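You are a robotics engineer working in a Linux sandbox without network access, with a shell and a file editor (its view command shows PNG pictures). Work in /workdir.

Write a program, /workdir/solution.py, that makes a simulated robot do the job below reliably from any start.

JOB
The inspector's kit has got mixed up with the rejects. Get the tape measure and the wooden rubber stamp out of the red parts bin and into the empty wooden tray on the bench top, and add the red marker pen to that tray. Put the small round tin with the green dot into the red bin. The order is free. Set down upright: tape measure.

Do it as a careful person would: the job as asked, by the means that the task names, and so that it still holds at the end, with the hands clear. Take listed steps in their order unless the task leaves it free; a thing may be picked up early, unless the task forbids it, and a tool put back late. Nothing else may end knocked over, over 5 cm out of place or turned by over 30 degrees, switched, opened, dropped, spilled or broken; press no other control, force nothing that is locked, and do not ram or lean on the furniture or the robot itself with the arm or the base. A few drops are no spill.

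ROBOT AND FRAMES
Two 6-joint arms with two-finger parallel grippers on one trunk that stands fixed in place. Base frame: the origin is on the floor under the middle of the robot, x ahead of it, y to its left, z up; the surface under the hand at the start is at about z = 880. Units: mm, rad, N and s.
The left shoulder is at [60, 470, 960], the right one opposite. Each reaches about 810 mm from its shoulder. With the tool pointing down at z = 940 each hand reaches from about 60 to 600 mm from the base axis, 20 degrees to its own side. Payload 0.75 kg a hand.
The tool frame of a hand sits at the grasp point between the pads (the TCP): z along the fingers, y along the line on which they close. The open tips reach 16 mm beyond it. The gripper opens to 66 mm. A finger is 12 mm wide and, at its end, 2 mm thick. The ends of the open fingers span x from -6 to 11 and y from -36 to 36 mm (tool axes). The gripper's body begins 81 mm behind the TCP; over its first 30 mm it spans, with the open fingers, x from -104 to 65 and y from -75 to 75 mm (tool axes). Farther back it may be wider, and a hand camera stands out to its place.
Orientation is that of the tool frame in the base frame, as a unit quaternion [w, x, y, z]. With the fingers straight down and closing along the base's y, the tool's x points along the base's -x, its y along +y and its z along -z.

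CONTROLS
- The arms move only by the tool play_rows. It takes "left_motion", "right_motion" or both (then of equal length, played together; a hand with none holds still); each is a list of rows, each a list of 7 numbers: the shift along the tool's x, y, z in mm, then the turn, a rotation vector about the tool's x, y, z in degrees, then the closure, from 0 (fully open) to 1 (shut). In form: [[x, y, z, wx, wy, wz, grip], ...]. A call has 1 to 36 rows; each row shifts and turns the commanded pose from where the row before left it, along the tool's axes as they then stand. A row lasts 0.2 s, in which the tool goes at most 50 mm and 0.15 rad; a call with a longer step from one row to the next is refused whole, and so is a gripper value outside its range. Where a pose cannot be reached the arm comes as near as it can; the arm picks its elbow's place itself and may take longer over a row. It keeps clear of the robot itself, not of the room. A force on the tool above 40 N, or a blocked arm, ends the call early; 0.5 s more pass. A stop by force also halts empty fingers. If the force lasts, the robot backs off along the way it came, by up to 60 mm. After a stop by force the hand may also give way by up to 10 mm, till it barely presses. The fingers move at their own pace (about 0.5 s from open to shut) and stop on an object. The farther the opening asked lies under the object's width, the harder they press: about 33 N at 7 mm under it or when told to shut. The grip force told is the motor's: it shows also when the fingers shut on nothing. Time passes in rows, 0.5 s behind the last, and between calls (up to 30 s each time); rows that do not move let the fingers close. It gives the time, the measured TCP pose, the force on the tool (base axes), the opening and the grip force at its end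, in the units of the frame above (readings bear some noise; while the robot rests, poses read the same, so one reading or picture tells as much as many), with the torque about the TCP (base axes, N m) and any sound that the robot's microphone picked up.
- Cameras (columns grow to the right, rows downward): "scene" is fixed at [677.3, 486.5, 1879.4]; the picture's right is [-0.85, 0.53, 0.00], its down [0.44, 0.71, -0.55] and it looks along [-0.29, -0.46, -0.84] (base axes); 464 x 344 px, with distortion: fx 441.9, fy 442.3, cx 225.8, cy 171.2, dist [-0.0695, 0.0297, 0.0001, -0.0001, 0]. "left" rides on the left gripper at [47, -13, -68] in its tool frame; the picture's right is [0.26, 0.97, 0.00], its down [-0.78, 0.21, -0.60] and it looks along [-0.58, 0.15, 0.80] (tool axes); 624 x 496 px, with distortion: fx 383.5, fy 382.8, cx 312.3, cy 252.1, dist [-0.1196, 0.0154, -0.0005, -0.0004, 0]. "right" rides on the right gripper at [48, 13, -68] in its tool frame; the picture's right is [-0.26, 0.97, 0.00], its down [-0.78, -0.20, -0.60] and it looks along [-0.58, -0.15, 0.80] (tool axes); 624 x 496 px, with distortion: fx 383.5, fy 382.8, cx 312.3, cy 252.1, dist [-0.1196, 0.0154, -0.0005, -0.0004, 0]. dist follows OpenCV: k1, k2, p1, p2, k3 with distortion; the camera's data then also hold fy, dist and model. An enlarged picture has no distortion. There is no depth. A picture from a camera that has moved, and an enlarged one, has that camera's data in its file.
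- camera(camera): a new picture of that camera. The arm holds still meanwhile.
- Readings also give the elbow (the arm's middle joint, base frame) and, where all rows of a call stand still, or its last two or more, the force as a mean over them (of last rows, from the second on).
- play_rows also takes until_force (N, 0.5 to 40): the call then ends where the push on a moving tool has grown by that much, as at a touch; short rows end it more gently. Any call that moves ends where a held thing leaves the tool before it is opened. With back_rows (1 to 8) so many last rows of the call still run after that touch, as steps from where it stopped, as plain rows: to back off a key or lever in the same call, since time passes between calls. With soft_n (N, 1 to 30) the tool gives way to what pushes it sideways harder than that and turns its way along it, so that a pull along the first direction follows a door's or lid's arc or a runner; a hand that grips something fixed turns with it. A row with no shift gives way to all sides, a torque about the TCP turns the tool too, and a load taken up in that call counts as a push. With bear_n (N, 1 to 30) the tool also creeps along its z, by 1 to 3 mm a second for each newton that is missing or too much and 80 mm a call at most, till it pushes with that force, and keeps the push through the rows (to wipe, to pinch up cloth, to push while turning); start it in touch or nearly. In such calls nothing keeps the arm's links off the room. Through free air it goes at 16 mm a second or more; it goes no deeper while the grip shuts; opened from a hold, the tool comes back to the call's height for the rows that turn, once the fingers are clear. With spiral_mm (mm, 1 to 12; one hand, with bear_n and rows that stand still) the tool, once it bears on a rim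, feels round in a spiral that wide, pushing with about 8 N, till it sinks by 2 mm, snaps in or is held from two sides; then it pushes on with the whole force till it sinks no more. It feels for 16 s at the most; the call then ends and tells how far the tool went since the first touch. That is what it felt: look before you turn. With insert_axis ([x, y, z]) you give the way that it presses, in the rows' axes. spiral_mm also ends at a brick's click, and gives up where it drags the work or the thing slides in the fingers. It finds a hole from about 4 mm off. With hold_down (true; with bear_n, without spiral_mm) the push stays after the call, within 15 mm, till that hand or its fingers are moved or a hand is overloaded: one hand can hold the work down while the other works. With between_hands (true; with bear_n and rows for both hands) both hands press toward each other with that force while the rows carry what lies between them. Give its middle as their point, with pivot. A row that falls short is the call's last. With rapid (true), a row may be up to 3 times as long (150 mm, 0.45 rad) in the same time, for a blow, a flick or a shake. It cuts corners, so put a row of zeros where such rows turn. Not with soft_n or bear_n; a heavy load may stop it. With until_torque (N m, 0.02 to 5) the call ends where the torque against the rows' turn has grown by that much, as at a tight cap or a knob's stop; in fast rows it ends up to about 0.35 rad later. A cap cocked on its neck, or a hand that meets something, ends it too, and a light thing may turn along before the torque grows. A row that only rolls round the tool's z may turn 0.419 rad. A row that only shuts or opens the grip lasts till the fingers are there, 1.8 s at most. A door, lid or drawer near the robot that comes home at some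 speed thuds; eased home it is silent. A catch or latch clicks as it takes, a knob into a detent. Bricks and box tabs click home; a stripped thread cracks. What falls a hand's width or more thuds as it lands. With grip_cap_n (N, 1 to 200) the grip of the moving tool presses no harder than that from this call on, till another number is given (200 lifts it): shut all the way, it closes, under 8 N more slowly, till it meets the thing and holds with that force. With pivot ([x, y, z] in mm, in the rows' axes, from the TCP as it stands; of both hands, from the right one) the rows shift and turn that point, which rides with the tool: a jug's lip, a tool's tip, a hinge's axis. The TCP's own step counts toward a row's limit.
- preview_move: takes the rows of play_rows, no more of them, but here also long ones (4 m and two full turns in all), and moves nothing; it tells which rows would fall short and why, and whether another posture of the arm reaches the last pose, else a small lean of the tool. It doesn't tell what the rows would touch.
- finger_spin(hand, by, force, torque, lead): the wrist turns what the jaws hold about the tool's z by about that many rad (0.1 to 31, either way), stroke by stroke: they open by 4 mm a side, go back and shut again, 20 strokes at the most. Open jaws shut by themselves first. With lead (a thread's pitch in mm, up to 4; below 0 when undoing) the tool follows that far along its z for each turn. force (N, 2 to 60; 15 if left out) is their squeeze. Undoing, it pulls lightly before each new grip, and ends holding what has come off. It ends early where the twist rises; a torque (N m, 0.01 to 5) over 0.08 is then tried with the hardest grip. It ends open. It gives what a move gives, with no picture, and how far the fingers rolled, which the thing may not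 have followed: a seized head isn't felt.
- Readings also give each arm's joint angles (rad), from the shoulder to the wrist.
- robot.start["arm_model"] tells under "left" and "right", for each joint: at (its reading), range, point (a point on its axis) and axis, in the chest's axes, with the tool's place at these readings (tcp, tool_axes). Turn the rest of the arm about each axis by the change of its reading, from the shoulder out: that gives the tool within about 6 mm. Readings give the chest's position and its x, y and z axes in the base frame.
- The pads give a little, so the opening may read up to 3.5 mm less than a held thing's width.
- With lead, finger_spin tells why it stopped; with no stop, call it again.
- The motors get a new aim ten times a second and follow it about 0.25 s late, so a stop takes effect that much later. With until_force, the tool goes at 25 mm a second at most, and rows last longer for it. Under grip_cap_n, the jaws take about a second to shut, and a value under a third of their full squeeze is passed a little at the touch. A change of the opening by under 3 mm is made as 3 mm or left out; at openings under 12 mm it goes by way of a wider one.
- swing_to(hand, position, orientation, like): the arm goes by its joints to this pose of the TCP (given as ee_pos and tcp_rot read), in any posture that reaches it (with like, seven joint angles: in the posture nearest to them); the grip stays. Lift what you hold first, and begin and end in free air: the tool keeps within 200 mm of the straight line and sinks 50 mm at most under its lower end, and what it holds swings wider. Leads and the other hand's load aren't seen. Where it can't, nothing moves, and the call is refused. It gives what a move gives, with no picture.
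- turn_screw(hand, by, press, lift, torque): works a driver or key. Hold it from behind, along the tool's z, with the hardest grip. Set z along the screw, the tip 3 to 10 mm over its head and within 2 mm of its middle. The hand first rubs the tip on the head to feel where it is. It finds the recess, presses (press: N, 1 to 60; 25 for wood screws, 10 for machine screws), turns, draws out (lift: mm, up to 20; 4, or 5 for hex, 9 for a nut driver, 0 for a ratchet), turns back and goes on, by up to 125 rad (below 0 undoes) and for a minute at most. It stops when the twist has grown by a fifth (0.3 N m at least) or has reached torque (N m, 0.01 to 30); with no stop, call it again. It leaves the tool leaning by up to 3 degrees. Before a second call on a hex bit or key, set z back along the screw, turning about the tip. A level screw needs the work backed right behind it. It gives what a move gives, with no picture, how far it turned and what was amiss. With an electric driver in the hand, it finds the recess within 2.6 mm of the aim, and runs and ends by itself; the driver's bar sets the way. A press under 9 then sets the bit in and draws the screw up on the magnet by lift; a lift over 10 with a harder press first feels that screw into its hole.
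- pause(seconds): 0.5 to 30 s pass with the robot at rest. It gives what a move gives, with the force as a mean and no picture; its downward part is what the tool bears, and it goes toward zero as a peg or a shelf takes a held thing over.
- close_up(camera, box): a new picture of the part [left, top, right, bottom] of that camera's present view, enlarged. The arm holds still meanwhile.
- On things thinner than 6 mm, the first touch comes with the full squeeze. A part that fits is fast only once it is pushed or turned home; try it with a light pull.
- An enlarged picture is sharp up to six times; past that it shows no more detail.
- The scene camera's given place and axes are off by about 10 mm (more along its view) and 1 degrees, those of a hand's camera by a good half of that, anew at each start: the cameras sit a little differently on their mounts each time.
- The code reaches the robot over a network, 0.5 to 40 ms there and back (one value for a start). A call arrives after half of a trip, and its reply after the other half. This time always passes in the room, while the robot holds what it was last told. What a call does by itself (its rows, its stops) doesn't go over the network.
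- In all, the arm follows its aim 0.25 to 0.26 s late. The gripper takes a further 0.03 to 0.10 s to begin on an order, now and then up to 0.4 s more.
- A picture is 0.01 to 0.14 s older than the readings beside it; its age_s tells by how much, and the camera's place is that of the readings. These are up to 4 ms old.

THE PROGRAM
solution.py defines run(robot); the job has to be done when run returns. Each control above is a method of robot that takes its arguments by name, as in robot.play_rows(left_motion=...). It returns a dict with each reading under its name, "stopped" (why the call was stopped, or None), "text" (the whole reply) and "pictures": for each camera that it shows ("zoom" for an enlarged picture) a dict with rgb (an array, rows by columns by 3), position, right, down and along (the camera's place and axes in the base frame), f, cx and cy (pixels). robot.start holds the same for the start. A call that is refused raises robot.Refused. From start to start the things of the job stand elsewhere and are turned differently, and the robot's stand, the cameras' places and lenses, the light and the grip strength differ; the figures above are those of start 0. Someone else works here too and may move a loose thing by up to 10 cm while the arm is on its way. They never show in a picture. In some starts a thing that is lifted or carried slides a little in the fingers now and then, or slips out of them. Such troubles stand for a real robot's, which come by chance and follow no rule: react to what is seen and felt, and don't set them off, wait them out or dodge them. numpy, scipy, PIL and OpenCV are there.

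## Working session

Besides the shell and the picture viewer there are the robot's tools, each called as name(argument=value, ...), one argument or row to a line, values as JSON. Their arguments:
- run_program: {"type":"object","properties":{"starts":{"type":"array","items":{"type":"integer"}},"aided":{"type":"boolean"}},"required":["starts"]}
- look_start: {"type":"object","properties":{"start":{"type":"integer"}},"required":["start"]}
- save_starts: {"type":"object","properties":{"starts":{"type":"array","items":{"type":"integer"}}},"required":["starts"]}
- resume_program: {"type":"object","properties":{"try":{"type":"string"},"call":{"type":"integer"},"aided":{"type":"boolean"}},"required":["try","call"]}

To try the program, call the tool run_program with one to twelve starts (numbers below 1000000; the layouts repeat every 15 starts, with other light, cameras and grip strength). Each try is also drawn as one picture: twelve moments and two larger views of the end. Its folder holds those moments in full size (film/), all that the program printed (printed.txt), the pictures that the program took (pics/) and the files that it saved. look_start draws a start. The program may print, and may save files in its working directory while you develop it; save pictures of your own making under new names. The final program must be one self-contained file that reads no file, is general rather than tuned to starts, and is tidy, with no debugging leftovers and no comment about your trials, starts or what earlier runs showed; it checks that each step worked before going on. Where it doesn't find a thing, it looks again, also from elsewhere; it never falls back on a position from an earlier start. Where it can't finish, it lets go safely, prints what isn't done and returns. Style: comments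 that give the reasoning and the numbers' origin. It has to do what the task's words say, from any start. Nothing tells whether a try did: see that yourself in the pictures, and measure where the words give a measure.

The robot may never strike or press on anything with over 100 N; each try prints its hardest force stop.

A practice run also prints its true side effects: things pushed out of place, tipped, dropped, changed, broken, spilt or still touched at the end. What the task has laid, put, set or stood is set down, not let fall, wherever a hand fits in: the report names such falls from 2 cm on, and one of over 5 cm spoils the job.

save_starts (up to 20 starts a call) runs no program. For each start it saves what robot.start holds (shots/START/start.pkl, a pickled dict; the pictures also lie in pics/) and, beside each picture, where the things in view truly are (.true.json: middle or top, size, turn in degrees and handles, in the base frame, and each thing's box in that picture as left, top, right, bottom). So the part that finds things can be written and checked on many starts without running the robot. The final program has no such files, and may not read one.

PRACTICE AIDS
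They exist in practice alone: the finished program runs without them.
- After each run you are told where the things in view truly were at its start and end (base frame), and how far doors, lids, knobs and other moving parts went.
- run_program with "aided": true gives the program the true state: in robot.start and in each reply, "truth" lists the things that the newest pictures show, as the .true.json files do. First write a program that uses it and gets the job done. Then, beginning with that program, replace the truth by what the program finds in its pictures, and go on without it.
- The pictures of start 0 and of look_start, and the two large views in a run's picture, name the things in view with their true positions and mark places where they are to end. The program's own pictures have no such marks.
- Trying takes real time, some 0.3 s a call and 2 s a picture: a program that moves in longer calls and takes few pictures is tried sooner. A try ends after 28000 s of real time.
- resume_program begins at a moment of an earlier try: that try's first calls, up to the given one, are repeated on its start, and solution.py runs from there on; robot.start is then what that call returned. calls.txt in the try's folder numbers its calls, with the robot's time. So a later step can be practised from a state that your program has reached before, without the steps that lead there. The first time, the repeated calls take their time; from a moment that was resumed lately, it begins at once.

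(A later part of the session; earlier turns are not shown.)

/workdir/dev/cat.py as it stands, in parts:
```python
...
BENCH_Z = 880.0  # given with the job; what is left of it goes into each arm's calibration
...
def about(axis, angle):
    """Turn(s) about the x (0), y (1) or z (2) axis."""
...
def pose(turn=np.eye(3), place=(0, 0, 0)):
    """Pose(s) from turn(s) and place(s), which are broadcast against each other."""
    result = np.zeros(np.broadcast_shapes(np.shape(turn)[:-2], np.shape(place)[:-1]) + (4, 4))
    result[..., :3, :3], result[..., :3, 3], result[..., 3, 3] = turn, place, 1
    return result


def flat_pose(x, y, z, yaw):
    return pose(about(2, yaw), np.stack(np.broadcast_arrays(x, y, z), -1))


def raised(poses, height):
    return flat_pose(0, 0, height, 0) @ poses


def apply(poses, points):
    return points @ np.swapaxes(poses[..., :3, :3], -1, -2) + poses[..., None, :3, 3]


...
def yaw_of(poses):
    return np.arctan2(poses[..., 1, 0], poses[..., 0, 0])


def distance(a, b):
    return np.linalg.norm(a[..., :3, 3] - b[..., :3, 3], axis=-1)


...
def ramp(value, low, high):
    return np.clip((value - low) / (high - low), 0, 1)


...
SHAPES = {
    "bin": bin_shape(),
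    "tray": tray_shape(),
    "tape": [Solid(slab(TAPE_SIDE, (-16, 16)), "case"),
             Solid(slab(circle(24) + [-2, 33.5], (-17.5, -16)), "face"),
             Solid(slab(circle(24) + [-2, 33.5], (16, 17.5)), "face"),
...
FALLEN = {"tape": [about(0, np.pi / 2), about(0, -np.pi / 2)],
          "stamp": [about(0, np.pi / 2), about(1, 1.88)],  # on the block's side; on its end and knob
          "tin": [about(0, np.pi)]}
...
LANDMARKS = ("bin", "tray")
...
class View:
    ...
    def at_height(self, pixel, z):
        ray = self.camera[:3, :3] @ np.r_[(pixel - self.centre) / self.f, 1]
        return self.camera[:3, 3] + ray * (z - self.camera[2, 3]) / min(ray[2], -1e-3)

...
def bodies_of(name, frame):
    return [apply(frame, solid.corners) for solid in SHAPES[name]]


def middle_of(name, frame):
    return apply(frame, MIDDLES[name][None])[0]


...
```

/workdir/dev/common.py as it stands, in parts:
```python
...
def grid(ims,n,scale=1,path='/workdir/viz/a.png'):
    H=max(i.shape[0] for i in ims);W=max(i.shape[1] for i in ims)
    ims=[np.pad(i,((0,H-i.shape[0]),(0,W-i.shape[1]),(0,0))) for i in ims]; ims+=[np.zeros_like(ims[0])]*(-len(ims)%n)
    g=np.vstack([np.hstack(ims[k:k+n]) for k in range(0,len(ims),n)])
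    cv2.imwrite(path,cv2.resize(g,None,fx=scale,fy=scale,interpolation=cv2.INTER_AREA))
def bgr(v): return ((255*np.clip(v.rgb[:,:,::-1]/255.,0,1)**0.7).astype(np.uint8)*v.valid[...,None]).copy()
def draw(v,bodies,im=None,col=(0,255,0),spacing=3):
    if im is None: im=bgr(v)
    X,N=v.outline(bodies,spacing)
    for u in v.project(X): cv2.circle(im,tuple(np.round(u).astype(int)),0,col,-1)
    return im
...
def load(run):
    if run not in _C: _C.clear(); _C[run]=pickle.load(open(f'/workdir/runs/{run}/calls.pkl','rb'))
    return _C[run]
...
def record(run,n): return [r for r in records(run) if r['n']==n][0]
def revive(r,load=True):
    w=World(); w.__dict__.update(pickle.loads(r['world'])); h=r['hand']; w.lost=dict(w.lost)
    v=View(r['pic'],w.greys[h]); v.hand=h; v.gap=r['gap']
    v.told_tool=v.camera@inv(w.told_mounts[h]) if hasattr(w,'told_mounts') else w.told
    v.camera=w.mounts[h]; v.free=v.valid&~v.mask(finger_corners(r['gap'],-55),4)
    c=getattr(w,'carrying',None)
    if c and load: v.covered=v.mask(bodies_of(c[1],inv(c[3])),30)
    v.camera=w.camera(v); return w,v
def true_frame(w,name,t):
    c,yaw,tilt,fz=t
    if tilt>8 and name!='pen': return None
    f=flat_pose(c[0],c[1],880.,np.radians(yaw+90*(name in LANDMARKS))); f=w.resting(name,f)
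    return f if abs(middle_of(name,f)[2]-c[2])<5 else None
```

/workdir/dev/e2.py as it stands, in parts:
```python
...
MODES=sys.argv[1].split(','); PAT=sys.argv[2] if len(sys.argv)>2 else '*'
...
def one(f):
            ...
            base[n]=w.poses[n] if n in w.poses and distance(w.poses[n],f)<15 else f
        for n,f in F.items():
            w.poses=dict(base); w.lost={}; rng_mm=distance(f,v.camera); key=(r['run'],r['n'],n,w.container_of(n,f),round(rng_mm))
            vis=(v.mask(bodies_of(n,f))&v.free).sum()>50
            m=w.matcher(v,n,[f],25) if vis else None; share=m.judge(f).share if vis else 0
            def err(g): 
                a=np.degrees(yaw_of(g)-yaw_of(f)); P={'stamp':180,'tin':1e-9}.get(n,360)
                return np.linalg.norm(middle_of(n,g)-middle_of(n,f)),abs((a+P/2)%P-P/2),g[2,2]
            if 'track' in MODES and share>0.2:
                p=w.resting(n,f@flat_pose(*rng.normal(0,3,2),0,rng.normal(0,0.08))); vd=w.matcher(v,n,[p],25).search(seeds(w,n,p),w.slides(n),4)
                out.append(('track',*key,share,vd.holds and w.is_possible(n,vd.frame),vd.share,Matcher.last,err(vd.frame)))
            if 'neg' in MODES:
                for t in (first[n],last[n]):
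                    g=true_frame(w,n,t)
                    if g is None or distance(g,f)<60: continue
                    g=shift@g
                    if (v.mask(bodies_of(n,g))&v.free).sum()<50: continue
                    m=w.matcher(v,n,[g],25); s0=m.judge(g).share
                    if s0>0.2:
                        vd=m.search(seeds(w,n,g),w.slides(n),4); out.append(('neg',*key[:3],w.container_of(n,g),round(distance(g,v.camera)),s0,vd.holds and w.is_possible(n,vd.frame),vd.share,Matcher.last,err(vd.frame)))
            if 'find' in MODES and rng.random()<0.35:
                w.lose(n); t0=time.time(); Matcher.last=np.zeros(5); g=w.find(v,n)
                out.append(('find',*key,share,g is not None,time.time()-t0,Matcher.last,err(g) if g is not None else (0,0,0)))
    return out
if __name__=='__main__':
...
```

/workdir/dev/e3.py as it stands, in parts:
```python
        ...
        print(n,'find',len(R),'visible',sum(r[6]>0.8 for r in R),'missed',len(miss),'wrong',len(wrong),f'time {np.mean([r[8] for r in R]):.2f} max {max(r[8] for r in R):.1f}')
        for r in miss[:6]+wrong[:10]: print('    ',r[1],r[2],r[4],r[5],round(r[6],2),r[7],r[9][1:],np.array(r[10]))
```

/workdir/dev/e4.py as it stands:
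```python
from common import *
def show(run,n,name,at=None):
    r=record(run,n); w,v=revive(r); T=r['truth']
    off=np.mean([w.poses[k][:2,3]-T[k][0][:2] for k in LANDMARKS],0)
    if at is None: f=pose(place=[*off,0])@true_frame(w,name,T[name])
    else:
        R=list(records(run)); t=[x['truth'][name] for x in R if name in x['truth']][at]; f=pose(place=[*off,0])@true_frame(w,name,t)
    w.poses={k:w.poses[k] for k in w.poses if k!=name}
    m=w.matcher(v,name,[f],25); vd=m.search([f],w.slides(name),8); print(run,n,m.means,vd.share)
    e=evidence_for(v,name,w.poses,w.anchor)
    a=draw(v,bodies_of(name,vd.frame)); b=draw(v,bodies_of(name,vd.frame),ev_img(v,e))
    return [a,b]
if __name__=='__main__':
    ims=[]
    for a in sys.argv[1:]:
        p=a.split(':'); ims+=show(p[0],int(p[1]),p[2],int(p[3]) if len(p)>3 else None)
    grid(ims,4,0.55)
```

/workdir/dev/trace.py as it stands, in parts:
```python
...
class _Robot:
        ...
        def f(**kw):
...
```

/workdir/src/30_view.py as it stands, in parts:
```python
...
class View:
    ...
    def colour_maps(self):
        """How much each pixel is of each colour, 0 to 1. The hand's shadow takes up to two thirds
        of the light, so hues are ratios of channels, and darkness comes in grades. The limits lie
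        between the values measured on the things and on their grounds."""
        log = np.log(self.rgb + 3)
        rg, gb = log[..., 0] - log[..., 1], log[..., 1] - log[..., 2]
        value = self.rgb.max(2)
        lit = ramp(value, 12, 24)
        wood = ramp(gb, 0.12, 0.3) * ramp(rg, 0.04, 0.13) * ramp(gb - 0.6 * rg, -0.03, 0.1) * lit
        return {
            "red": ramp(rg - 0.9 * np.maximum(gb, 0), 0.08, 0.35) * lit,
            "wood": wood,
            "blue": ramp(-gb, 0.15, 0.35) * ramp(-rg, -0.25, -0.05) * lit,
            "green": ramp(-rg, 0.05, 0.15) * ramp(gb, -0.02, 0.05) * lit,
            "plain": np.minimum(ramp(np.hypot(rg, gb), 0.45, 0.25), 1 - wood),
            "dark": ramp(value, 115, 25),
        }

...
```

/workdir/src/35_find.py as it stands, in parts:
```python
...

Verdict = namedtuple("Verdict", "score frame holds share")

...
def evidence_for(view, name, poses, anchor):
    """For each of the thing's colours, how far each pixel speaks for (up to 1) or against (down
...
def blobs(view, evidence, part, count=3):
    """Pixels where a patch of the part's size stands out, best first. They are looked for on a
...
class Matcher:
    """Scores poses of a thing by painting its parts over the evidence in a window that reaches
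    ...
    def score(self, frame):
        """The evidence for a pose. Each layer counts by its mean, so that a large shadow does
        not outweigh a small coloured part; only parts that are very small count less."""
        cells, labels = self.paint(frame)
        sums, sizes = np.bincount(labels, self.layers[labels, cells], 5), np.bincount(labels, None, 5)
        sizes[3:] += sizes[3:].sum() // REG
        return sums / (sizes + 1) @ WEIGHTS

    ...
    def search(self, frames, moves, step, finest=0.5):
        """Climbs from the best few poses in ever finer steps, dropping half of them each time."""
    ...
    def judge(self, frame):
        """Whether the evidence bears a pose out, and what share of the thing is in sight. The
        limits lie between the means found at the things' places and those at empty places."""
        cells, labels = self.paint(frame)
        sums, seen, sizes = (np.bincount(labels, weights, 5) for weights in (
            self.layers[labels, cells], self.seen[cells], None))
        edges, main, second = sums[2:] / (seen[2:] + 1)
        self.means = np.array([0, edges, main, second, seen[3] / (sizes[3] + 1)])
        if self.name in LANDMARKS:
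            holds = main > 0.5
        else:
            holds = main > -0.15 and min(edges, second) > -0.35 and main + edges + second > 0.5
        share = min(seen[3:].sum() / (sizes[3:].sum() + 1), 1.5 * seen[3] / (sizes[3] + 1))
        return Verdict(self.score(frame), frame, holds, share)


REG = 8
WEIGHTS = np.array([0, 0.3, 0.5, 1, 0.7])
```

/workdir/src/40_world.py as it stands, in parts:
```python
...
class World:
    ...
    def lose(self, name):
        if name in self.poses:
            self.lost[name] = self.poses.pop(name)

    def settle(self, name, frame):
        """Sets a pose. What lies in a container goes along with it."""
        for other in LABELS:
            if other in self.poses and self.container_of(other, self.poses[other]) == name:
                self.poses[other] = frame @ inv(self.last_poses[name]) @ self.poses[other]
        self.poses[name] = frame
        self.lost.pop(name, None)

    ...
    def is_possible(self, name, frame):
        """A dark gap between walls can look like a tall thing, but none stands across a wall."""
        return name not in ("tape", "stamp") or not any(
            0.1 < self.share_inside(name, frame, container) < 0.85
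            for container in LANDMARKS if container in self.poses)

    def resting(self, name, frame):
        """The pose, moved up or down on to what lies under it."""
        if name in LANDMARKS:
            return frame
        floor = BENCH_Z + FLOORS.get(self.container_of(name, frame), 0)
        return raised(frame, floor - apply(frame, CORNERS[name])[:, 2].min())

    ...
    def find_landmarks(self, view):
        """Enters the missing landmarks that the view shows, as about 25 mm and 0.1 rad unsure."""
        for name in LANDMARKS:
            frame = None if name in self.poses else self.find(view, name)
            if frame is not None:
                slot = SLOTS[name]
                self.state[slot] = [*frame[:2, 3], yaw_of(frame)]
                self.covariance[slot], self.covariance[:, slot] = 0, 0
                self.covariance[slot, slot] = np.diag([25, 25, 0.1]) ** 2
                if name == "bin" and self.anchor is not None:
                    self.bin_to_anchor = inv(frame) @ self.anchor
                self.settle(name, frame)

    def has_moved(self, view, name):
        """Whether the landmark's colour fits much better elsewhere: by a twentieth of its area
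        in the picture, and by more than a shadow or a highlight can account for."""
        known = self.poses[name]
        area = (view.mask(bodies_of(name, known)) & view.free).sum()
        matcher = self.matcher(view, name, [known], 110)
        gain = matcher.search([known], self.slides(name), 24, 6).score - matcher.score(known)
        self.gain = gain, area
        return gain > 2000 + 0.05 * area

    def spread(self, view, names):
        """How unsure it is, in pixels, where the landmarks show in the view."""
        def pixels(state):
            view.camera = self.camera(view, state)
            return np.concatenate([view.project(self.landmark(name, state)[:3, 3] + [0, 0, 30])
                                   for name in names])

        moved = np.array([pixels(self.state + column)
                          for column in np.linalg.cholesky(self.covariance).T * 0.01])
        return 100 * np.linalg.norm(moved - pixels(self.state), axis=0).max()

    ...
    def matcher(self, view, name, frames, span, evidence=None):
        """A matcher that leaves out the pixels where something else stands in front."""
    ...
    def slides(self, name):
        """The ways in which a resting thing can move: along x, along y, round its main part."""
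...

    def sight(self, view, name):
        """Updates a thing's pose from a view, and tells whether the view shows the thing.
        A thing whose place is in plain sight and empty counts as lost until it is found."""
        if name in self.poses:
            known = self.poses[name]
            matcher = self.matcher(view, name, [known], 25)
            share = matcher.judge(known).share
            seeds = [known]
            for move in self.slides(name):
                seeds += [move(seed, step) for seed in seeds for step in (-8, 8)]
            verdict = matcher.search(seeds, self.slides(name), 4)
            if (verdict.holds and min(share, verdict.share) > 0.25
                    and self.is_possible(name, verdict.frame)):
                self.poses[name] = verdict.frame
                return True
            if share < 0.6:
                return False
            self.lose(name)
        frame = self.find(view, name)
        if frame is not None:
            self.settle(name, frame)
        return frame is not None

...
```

```bash
cd /workdir; python3 - <<'EOF'
p='src/35_find.py'; s=open(p).read()
a=s.index('''        if self.name in LANDMARKS:
            holds = main > 0.5''')
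s=s[:a]+'''        if self.name in LANDMARKS:
            quality = 2 * main
        else:
            quality = (edges + main + second) * (main > -0.15 and min(edges, second) > -0.35)
        share = min(seen[3:].sum() / (sizes[3:].sum() + 1), 1.5 * seen[3] / (sizes[3] + 1))
        return Verdict(self.score(frame), frame, quality, share)


REG = 8
WEIGHTS = np.array([0, 0.3, 0.5, 1, 0.7])
'''
s=s.replace('"score frame holds share"','"score frame quality share"')
open(p,'w').write(s)
p='src/40_world.py'; s=open(p).read()
a=s.index('    def sight(self, view, name):')
s=s[:a]+'''    def refine(self, view, name, frame, evidence=None):
        """The verdict on the best pose near the given one. Nine to 27 seeds keep the search from
        sticking at the first edge that it meets."""
        seeds, step = [frame], 24 if name in LANDMARKS else 8
        for move in self.slides(name):
            seeds += [move(seed, way * step) for seed in seeds for way in (-1, 1)]
        verdict = self.matcher(view, name, [frame], 3 * step, evidence).search(
            seeds, self.slides(name), step / 2)
        return verdict if self.is_possible(name, verdict.frame) else verdict._replace(quality=0)

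    def sight(self, view, name):
        """Updates a thing's pose from a view, and tells whether the view shows the thing.
        A thing whose place is in plain sight and empty counts as lost until it is found."""
        if name in self.poses:
            known = self.poses[name]
            share = self.matcher(view, name, [known], 0).judge(known).share
            if share < 0.25:
                return False
            verdict = self.refine(view, name, known)
            if verdict.quality > 0.5 and verdict.share > 0.25:
                self.poses[name] = verdict.frame
                return True
            if share < 0.6:
                return False
            self.lose(name)
        frame = self.find(view, name)
        if frame is not None:
            self.settle(name, frame)
        return frame is not None

    def candidates(self, view, name, stance, evidence):
        """The two best rough poses in a stance, from where patches of the thing's colours are."""
        turns = pose(about(2, np.arange(1 if name == "tin" else 12) * np.pi / 6) @ stance)
        step, verdicts = 32 if name in LANDMARKS else 8, []
        for colour in evidence:
            part = next(solid for solid in SHAPES[name] if solid.colour == colour)
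            for pixel in blobs(view, evidence[colour], part):
                frames = []
                for frame in turns:
                    frame = self.resting(name, raised(frame, BENCH_Z))
                    centre = apply(frame, part.corners).mean(0)
                    shift = view.at_height(pixel, centre[2]) - centre
                    frames.append(self.resting(name, pose(place=shift) @ frame))
                verdicts.append(self.matcher(view, name, frames, 3 * step, evidence).search(
                    frames, self.slides(name), step, step / 2))
        verdicts = [verdict for verdict in verdicts if self.is_possible(name, verdict.frame)]
        return [verdict.frame for verdict in sorted(verdicts, key=lambda v: -v.score)[:2]]

    def find(self, view, name):
        """The thing's pose, if it shows anywhere on the bench in this view. That takes better
        evidence than keeping track of it, and more still if it is to have fallen over."""
        evidence, best = evidence_for(view, name, self.poses, self.anchor), (-np.inf, None)
        for k, stance in enumerate([np.eye(3)] + FALLEN.get(name, []) * (name in self.lost)):
            for frame in self.candidates(view, name, stance, evidence):
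                verdict = self.refine(view, name, frame, evidence)
                if verdict.share > 0.55 and verdict.score - 0.15 * (k > 0) > best[0]:
                    best = verdict.score - 0.15 * (k > 0), verdict
        self.best = best
        return best[1].frame if best[1] and best[1].quality > FIND else None


FIND = 0.5
'''
open(p,'w').write(s)
p='dev/e2.py'; s=open(p).read()
a=s.index("            if 'track' in MODES")
b=s.index("    return out")
s=s[:a]+'''            if 'track' in MODES and share>0.2:
                p=w.resting(n,f@flat_pose(*rng.normal(0,3,2),0,rng.normal(0,0.08))); vd=w.refine(v,n,p)
                out.append(('track',*key,share,vd.quality>0.5,vd.share,Matcher.last,err(vd.frame)))
            if 'find' in MODES and rng.random()<(0.5 if share>0.6 else 0.2):
                w.lose(n); t0=time.time(); g=w.find(v,n); vd=w.best[1]
                out.append(('find',*key,share,g is not None,time.time()-t0,np.array([0,vd.score,vd.quality,vd.share]) if vd else np.zeros(4),err(g) if g is not None else (0,0,0)))
'''+s[b:]
open(p,'w').write(s)
p='dev/e3.py'; s=open(p).read()
s=s.replace("        for r in miss[:6]","        ok=[r for r in R if r[7] and not any(r is x for x in wrong)]; print('   ok score',np.percentile([r[9][1] for r in ok],(2,5,10,25,50)),'quality',np.percentile([r[9][2] for r in ok],(2,5,10,25,50)))\n        for r in miss[:6]")
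open(p,'w').write(s)
EOF
cd dev; export OMP_NUM_THREADS=1; time python3 e2.py find && python3 e3.py res_find.pkl
```

```text
618
tape find 153 visible 72 missed 0 wrong 10 time 1.30 max 3.5
   ok score [0.38 0.45 0.63 0.89 1.22] quality [0.95 1.11 1.31 1.69 2.44]
     010_start0 136 None 167 0.76 True [0.88 1.62 0.96] [ 5.86 76.09  1.  ]
     010_start10 72 bin 283 0.0 True [0.53 1.02 0.97] [111.35  93.27   1.  ]
     010_start3 223 bin 126 0.24 True [0.37 1.17 0.62] [15.3  59.46  1.  ]
     012_start15 76 bin 192 0.86 True [0.56 1.22 0.92] [11.9  57.14  1.  ]
     012_start15 128 None 213 1.0 True [0.49 0.89 1.  ] [ 32.07 148.32   1.  ]
     012_start20 33 bin 391 0 True [0.6  1.45 0.67] [692.63   1.64   0.  ]
     012_start29 102 tray 211 0.9 True [0.65 1.45 0.95] [ 6.06 27.54  1.  ]
     013_start30 57 bin 172 0.78 True [0.25 0.86 0.67] [ 14.74 110.18   1.  ]
     013_start30 109 None 184 1.0 True [0.69 1.23 0.98] [12.43 90.08  1.  ]
     013_start32 144 tray 348 0.68 True [0.76 1.62 0.86] [11.35 90.13  1.  ]
stamp find 163 visible 62 missed 0 wrong 6 time 1.69 max 2.9
   ok score [0.27 0.4  0.49 0.66 0.82] quality [0.85 0.89 0.95 1.16 1.37]
     010_start1 37 bin 301 0 True [0.23 0.5  0.91] [261.75   0.    -0.3 ]
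     010_start14 168 None 603 0.46 True [0.24 0.6  0.62] [28.31 63.08  1.  ]
     012_start16 96 bin 434 0 True [0.27 0.64 0.77] [135.25  46.37  -0.3 ]
     012_start16 145 tray 265 0 True [0.5  1.19 0.68] [176.64  29.81   0.  ]
     012_start16 154 tray 276 0.0 True [0.33 1.2  0.61] [166.23  61.54  -0.3 ]
     012_start18 172 tray 359 0.36 True [0.29 0.82 0.86] [24.58 87.81 -0.3 ]
pen find 123 visible 54 missed 0 wrong 1 time 0.62 max 1.0
   ok score [0.62 0.64 0.66 1.   1.22] quality [1.46 1.5  1.55 1.76 2.42]
     010_start14 33 None 110 0.71 True [0.39 0.52 1.  ] [101.93 178.     1.  ]
tin find 179 visible 60 missed 0 wrong 0 time 0.31 max 0.7
   ok score [0.25 0.29 0.33 0.41 0.49] quality [0.66 0.71 0.86 1.07 1.2 ]
real	5m58.827s
user	11m25.407s
sys	0m1.727s
```

```bash
cd /workdir/dev; cat > e5.py <<'EOF'
from common import *
cases=sys.argv[1:]; ims=[]
for a in cases:
    run,n,name=a.split(':'); r=record(run,int(n)); w,v=revive(r); T=r['truth']
    off=np.mean([w.poses[k][:2,3]-T[k][0][:2] for k in LANDMARKS],0)
    f=true_frame(w,name,T[name]); w.poses.setdefault(name,np.eye(4)); w.lose(name)
    t0=time.time(); g=w.find(v,name); b=w.best[1]; dt=time.time()-t0
    s=''
    if f is not None:
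        f=pose(place=[*off,0])@f; vd=w.refine(v,name,f); s=f'truth {vd.score:.2f} {vd.quality:.2f} share {vd.share:.2f} err {np.linalg.norm(middle_of(name,f)-middle_of(name,b.frame)) if b else 0:.0f} {np.degrees(yaw_of(f)-yaw_of(b.frame)) if b else 0:.0f}'
    print(a,f'found {b.score:.2f} {b.quality:.2f} up {b.frame[2,2]:.1f}' if b else 'none',s,f'{dt:.1f}s')
    ims.append(draw(v,bodies_of(name,b.frame),spacing=1) if b else bgr(v))
grid(ims,4,0.5)
EOF
python3 e5.py 010_start0:136:tape 010_start10:72:tape 010_start3:223:tape 012_start15:76:tape 012_start15:128:tape 012_start20:33:tape 012_start29:102:tape 013_start30:57:tape 013_start30:109:tape 013_start32:144:tape 012_start16:145:stamp 012_start16:154:stamp
```

```text
010_start0:136:tape found 0.88 1.62 up 1.0 truth 0.86 1.82 share 0.80 err 6 76 1.7s
010_start10:72:tape found 0.53 1.02 up 1.0 truth 0.00 0.00 share 0.00 err 111 -267 0.9s
010_start3:223:tape found 0.37 1.17 up 1.0 truth 0.34 1.89 share 0.24 err 15 -59 1.6s
012_start15:76:tape found 0.56 1.22 up 1.0 truth 0.64 1.88 share 0.87 err 12 -57 2.3s
012_start15:128:tape found 0.49 0.89 up 1.0 truth 0.88 2.01 share 1.00 err 32 212 0.8s
012_start20:33:tape found 0.60 1.45 up 0.0 truth 0.00 0.00 share 0.00 err 693 2 1.1s
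012_start29:102:tape found 0.65 1.45 up 1.0 truth 0.71 1.42 share 0.84 err 6 -28 1.9s
013_start30:57:tape found 0.25 0.86 up 1.0 truth 0.21 0.91 share 0.82 err 15 -110 1.1s
013_start30:109:tape found 0.69 1.23 up 1.0 truth 1.09 2.11 share 1.00 err 12 -90 1.4s
013_start32:144:tape found 0.60 1.18 up 1.0 truth 0.54 1.19 share 0.75 err 8 75 1.3s
012_start16:145:stamp none truth 0.00 0.00 share 0.00 err 0 0 2.0s
012_start16:154:stamp none truth 0.00 0.00 share 0.00 err 0 0 1.2s
```

View /workdir/viz/a.png

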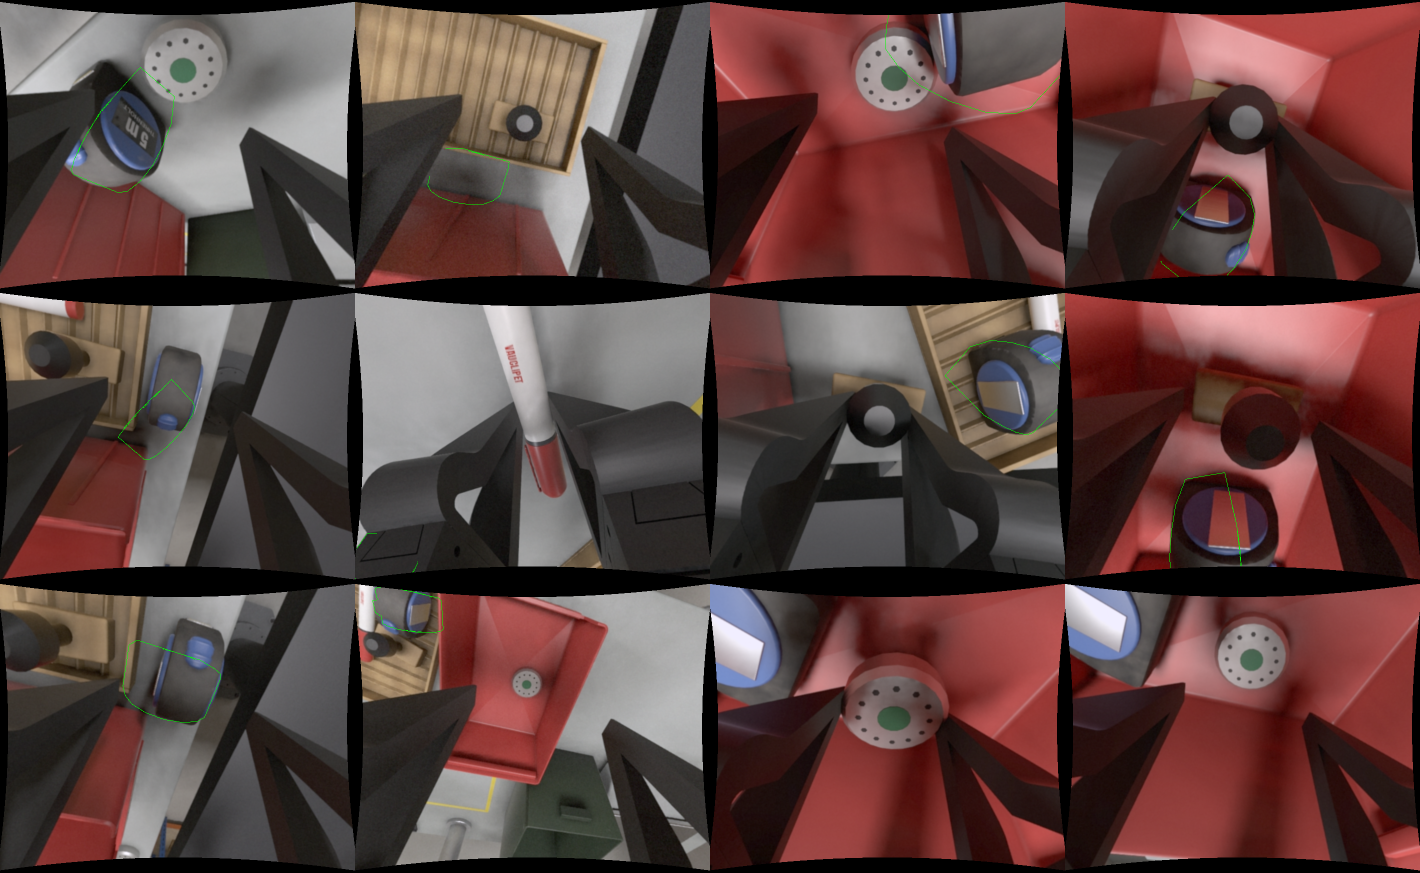

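```bash
cd /workdir; python3 - <<'EOF'
p='src/40_world.py'; s=open(p).read()
a=s.index('    def sight(self, view, name):')
s=s[:a]+'''    def sight(self, view, name):
        """Updates a thing's pose from a view, and tells whether the view shows the thing.
        A thing whose place is in plain sight and empty counts as lost until it is found."""
        verdict = NOTHING
        if name in self.poses:
            known = self.poses[name]
            share = self.matcher(view, name, [known], 0).judge(known).share
            if share > 0.25:
                verdict = self.refine(view, name, known)
            if verdict.quality < PLAUSIBLE or verdict.share < 0.25:
                if share < 0.6:
                    return False
                verdict = NOTHING
                self.lose(name)
        if verdict.quality < CONVINCING[name]:
            verdict = max(verdict, self.find(view, name), key=lambda verdict: verdict.score)
        if verdict is not NOTHING:
            self.settle(name, verdict.frame)
        return verdict is not NOTHING

    def candidates(self, view, name, stance, evidence):
        """The best rough poses in a stance, from where patches of the parts' colours are."""
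        turns = pose(about(2, np.arange(1 if name == "tin" else 12) * np.pi / 6) @ stance)
        step, verdicts = 32 if name in LANDMARKS else 8, []
        for part in SHAPES[name][:1 if name in LANDMARKS else None]:
            for pixel in blobs(view, evidence[part.colour], part):
                frames = []
                for frame in turns:
                    frame = self.resting(name, raised(frame, BENCH_Z))
                    centre = apply(frame, part.corners).mean(0)
                    shift = view.at_height(pixel, centre[2]) - centre
                    frames.append(self.resting(name, pose(place=shift) @ frame))
                verdicts.append(self.matcher(view, name, frames, 3 * step, evidence).search(
                    frames, self.slides(name), step, step / 2))
        verdicts = [verdict for verdict in verdicts if self.is_possible(name, verdict.frame)]
        return [verdict.frame for verdict in sorted(verdicts, key=lambda v: -v.score)[:3]]

    def find(self, view, name):
        """The verdict on the thing's pose, if it shows anywhere on the bench in this view. That
        takes better evidence than keeping track of it, and more still if it is to have fallen."""
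        evidence, verdicts = evidence_for(view, name, self.poses, self.anchor), [NOTHING]
        for k, stance in enumerate([np.eye(3)] + FALLEN.get(name, []) * (name in self.last_poses)):
            for frame in self.candidates(view, name, stance, evidence):
                verdict = self.refine(view, name, frame, evidence)
                if verdict.share > 0.6:
                    verdicts.append(verdict._replace(score=verdict.score - 0.15 * (k > 0)))
        best = max(verdicts, key=lambda verdict: verdict.score)
        self.best = best
        return best if best.quality > CONVINCING[name] else NOTHING


'''
s=s.replace('''            frame = None if name in self.poses else self.find(view, name)
''','''            frame = None if name in self.poses else self.find(view, name).frame
''')
open(p,'w').write(s)
p='src/35_find.py'; s=open(p).read()
s=s.replace('''"score frame quality share")
''','''"score frame quality share")
NOTHING = Verdict(-np.inf, None, 0, 0)
# Qualities (up to 3): empty places stay under the first, look-alikes under the second.
PLAUSIBLE = 0.5
CONVINCING = {"bin": 1.0, "tray": 1.0, "tape": 1.2, "stamp": 0.85, "pen": 1.0, "tin": 0.6}
''')
s=s.replace('''REG = 8
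WEIGHTS = np.array([0, 0.3, 0.5, 1, 0.7])
''','').replace("// REG","// 8").replace("@ WEIGHTS","@ (0, 0.3, 0.5, 1, 0.7)")
open(p,'w').write(s)
p='dev/e2.py'; s=open(p).read()
s=s.replace("g=w.find(v,n); vd=w.best[1]","g=w.find(v,n).frame; vd=w.best").replace("if 'find' in MODES and rng","if 'find' in MODES and not c and rng").replace("if vd else","if vd.frame is not None else")
open(p,'w').write(s)
EOF
cd dev; export OMP_NUM_THREADS=1; time python3 e2.py find && python3 e3.py res_find.pkl
```

```text
508
tape find 142 visible 82 missed 6 wrong 1 time 3.03 max 6.5
   ok score [0.59 0.68 0.86 0.99 1.24] quality [1.44 1.5  1.62 2.04 2.47]
     010_start10 155 None 427 1.0 False [0.44 0.84 1.  ] [0 0 0]
     010_start10 172 None 427 1.0 False [0.44 0.84 1.  ] [0 0 0]
     010_start14 77 bin 216 1.0 False [0.8  1.18 1.  ] [0 0 0]
     010_start14 81 bin 216 1.0 False [0.76 1.11 1.  ] [0 0 0]
     013_start34 54 bin 177 0.83 False [0.34 1.12 0.71] [0 0 0]
     013_start36 124 tray 631 0.92 False [0.7  1.2  0.95] [0 0 0]
     013_start33 66 bin 178 0.87 True [0.52 1.23 0.76] [ 15.59 110.59   1.  ]
stamp find 128 visible 51 missed 2 wrong 0 time 2.95 max 4.5
   ok score [0.37 0.44 0.56 0.68 0.81] quality [0.9  0.91 0.97 1.2  1.4 ]
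     010_start14 89 bin 132 1.0 False [0.47 0.84 1.  ] [0 0 0]
     012_start15 222 tray 367 0.92 False [0.35 0.73 0.92] [0 0 0]
pen find 93 visible 43 missed 0 wrong 0 time 0.81 max 1.3
   ok score [0.62 0.63 0.64 0.99 1.2 ] quality [1.45 1.5  1.51 1.66 2.24]
tin find 145 visible 65 missed 2 wrong 0 time 0.36 max 1.0
   ok score [0.23 0.27 0.29 0.36 0.44] quality [0.7  0.72 0.8  0.97 1.1 ]
     010_start0 136 None 138 1.0 False [0.21 0.55 0.97] [0 0 0]
     013_start16 117 None 107 0.99 False [0.1  0.27 0.98] [0 0 0]
real	8m53.830s
user	16m49.987s
sys	0m1.353s
```

```bash
cd /workdir/dev; python3 e4.py 010_start14:77:tape 010_start14:89:tape 013_start34:54:tape 010_start10:155:tape 013_start16:117:tin 010_start0:136:tin 010_start14:89:stamp 012_start15:222:stamp
```

```text
010_start14 77 [ 0.    0.42  0.67 -0.01  1.  ] 0.9998878169172088
010_start14 89 [ 0.    0.36  0.51 -0.18  1.  ] 0.9999023723518501
013_start34 54 [0.   0.42 0.2  0.6  0.83] 0.8215781776347449
010_start10 155 [0.   0.33 0.21 0.26 1.  ] 0.9998090145148969
013_start16 117 [ 0.   -0.01  0.77 -0.01  1.  ] 0.9882028259829506
010_start0 136 [ 0.    0.14  0.45 -0.02  1.  ] 0.9499539806718822
010_start14 89 [0.   0.5  0.18 0.02 1.  ] 0.9998542911263296
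012_start15 222 [ 0.    0.66  0.21 -0.14  1.  ] 0.912613881587487
```

View /workdir/viz/a.png

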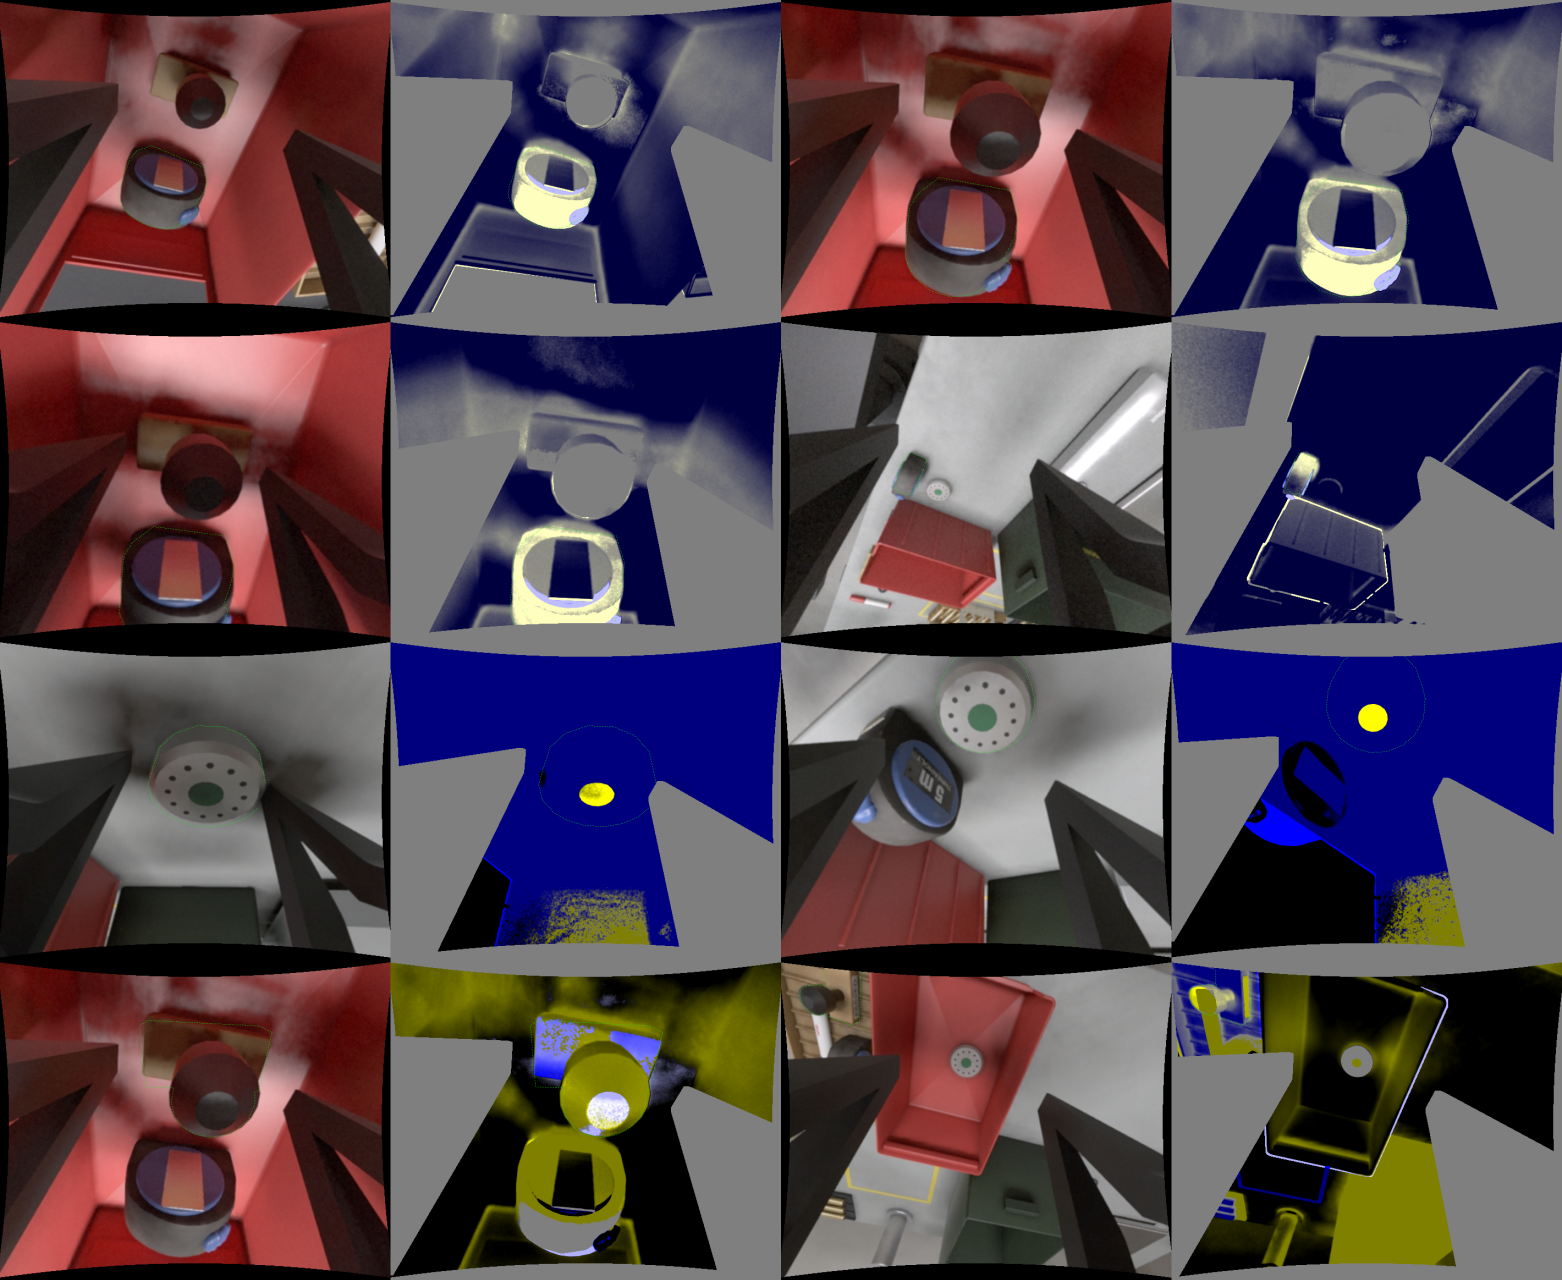

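```bash
cd /workdir; python3 - <<'EOF'
p='src/30_view.py'; s=open(p).read()
s=s.replace('''"blue": ramp(-gb, 0.15, 0.35) * ramp(-rg, -0.25, -0.05) * lit,''','''"blue": ramp(-gb, 0.15, 0.35) * ramp(rg + gb, 0.45, 0.2) * ramp(self.rgb[..., 2], 18, 30),''')
open(p,'w').write(s)
p='src/35_find.py'; s=open(p).read()
a=s.index("        if self.name in LANDMARKS:\n            quality = 2 * main"); b=s.index("        share = min(seen[3:]")
s=s[:a]+'''        # The containers and the tin's dot are told by their colour alone.
        quality = 2 * main if self.name in (*LANDMARKS, "tin") else edges + main + second
        quality *= main > -0.15 and second > -0.35
'''+s[b:]
s=s.replace('"tape": 1.2, "stamp": 0.85, "pen": 1.0, "tin": 0.6}','"tape": 1.15, "stamp": 0.8, "pen": 1.0, "tin": 0.7}')
open(p,'w').write(s)
p='src/40_world.py'; s=open(p).read()
a=s.index("    def has_moved("); b=s.index("    def spread(")
s=s[:a]+'''    def has_moved(self, view, name):
        """Whether the landmark fits better elsewhere, by more than shadows can account for."""
        known = self.poses[name]
        matcher = self.matcher(view, name, [known], 110)
        there = matcher.judge(known)
        if there.share < 0.15:
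            return False
        best = matcher.search([known], self.slides(name), 24, 6)
        self.gain = best.score - there.score, there.share, there.quality, best.quality, distance(known, best.frame)
        return best.score > there.score + 0.15

'''+s[b:]
open(p,'w').write(s)
EOF
cd dev; python3 e4.py 010_start14:77:tape 010_start14:89:tape 013_start34:54:tape
cat > e6.py <<'EOF'
from common import *
from multiprocessing import Pool
cv2.setNumThreads(1)
def one(f):
    out=[]; rng=np.random.default_rng(0)
    for r in pickle.load(open(f,'rb')):
        w,v=revive(r); T=r['truth']
        if not all(n in w.poses and n in T and np.linalg.norm(w.poses[n][:2,3]-T[n][0][:2])<15 for n in LANDMARKS): continue
        for n in LANDMARKS:
            true=w.poses[n]
            for d in (0,rng.choice([20,40,90])):
                a=rng.uniform(0,6.28); w.poses[n]=pose(place=[d*np.cos(a),d*np.sin(a),0])@true; w.gain=None; t0=time.time(); w.has_moved(v,n)
                if w.gain: out.append((r['run'],r['n'],n,d,*w.gain,time.time()-t0))
            w.poses[n]=true
    return out
if __name__=='__main__':
    with Pool(2) as P: res=sum(P.map(one,sorted(glob.glob('/workdir/ds/*.pkl')),1),[])
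    pickle.dump(res,open('res_moved.pkl','wb'))
    for n in LANDMARKS:
        for d in (0,20,40,90):
            for lo,hi in ((0.15,0.4),(0.4,1.1)):
                g=np.array([r[4] for r in res if r[2]==n and r[3]==d and lo<r[5]<hi]); print(n,d,lo,len(g),np.percentile(g,(5,25,50,75,95,99,100)))
        for r in sorted([r for r in res if r[2]==n and r[3]==0],key=lambda r:-r[4])[:6]: print(r[:4],np.array(r[4:]))
EOF
OMP_NUM_THREADS=1 python3 e6.py
```

```text
010_start14 77 [0.   0.42 0.68 0.29 1.  ] 0.9998878169172088
010_start14 89 [0.   0.36 0.54 0.21 1.  ] 0.9999028465947731
013_start34 54 [0.   0.42 0.23 0.62 0.83] 0.8215781776347449
bin 0 0.15 164 [0.   0.02 0.05 0.08 0.12 0.15 0.15]
bin 0 0.4 117 [0.   0.   0.02 0.04 0.09 0.17 0.23]
bin 20 0.15 63 [0.01 0.04 0.08 0.12 0.25 0.37 0.46]
bin 20 0.4 39 [0.13 0.23 0.36 0.43 0.56 0.61 0.62]
bin 40 0.15 63 [0.01 0.05 0.12 0.18 0.31 0.4  0.47]
bin 40 0.4 35 [0.35 0.48 0.53 0.64 0.75 0.81 0.81]
bin 90 0.15 51 [0.01 0.04 0.1  0.18 0.35 0.51 0.64]
bin 90 0.4 42 [0.07 0.37 0.58 0.79 1.16 1.32 1.38]
('012_start16', 81, 'bin', 0) [ 0.23  0.85  1.81  1.95 12.    0.03]
('010_start0', 8, 'bin', 0) [ 0.17  0.92  1.94  1.93 18.    0.04]
('010_start0', 136, 'bin', 0) [ 0.17  0.53  1.61  2.   81.61  0.04]
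('013_start35', 82, 'bin', 0) [ 0.15  0.32  1.99  1.96 38.42  0.05]
('013_start34', 51, 'bin', 0) [ 0.15  0.33  1.97  1.97 38.42  0.06]
('013_start30', 52, 'bin', 0) [ 0.15  0.27  1.98  1.98 40.25  0.05]
tray 0 0.15 174 [0.   0.02 0.05 0.08 0.17 0.19 0.4 ]
tray 0 0.4 105 [0.   0.   0.01 0.05 0.13 0.16 0.19]
tray 20 0.15 27 [0.01 0.06 0.11 0.18 0.21 0.32 0.35]
tray 20 0.4 20 [0.08 0.15 0.25 0.33 0.53 0.55 0.55]
tray 40 0.15 70 [0.02 0.07 0.17 0.23 0.31 0.36 0.38]
tray 40 0.4 50 [0.11 0.32 0.51 0.67 0.84 0.87 0.89]
tray 90 0.15 63 [0.02 0.1  0.18 0.27 0.54 0.64 0.64]
tray 90 0.4 37 [0.13 0.41 0.56 0.99 1.25 1.32 1.33]
('012_start16', 78, 'tray', 0) [ 0.4   0.33  1.21  1.88 30.59  0.03]
('013_start16', 25, 'tray', 0) [  0.19   0.2    1.76   1.71 120.15   0.04]
('013_start35', 9, 'tray', 0) [  0.19   0.21   1.99   1.98 108.66   0.04]
('013_start31', 30, 'tray', 0) [ 0.19  0.4   1.91  2.   54.33  0.04]
('013_start34', 11, 'tray', 0) [ 0.19  0.42  1.96  1.98 49.48  0.03]
('013_start32', 9, 'tray', 0) [ 0.18  0.29  1.99  1.98 84.21  0.04]
```

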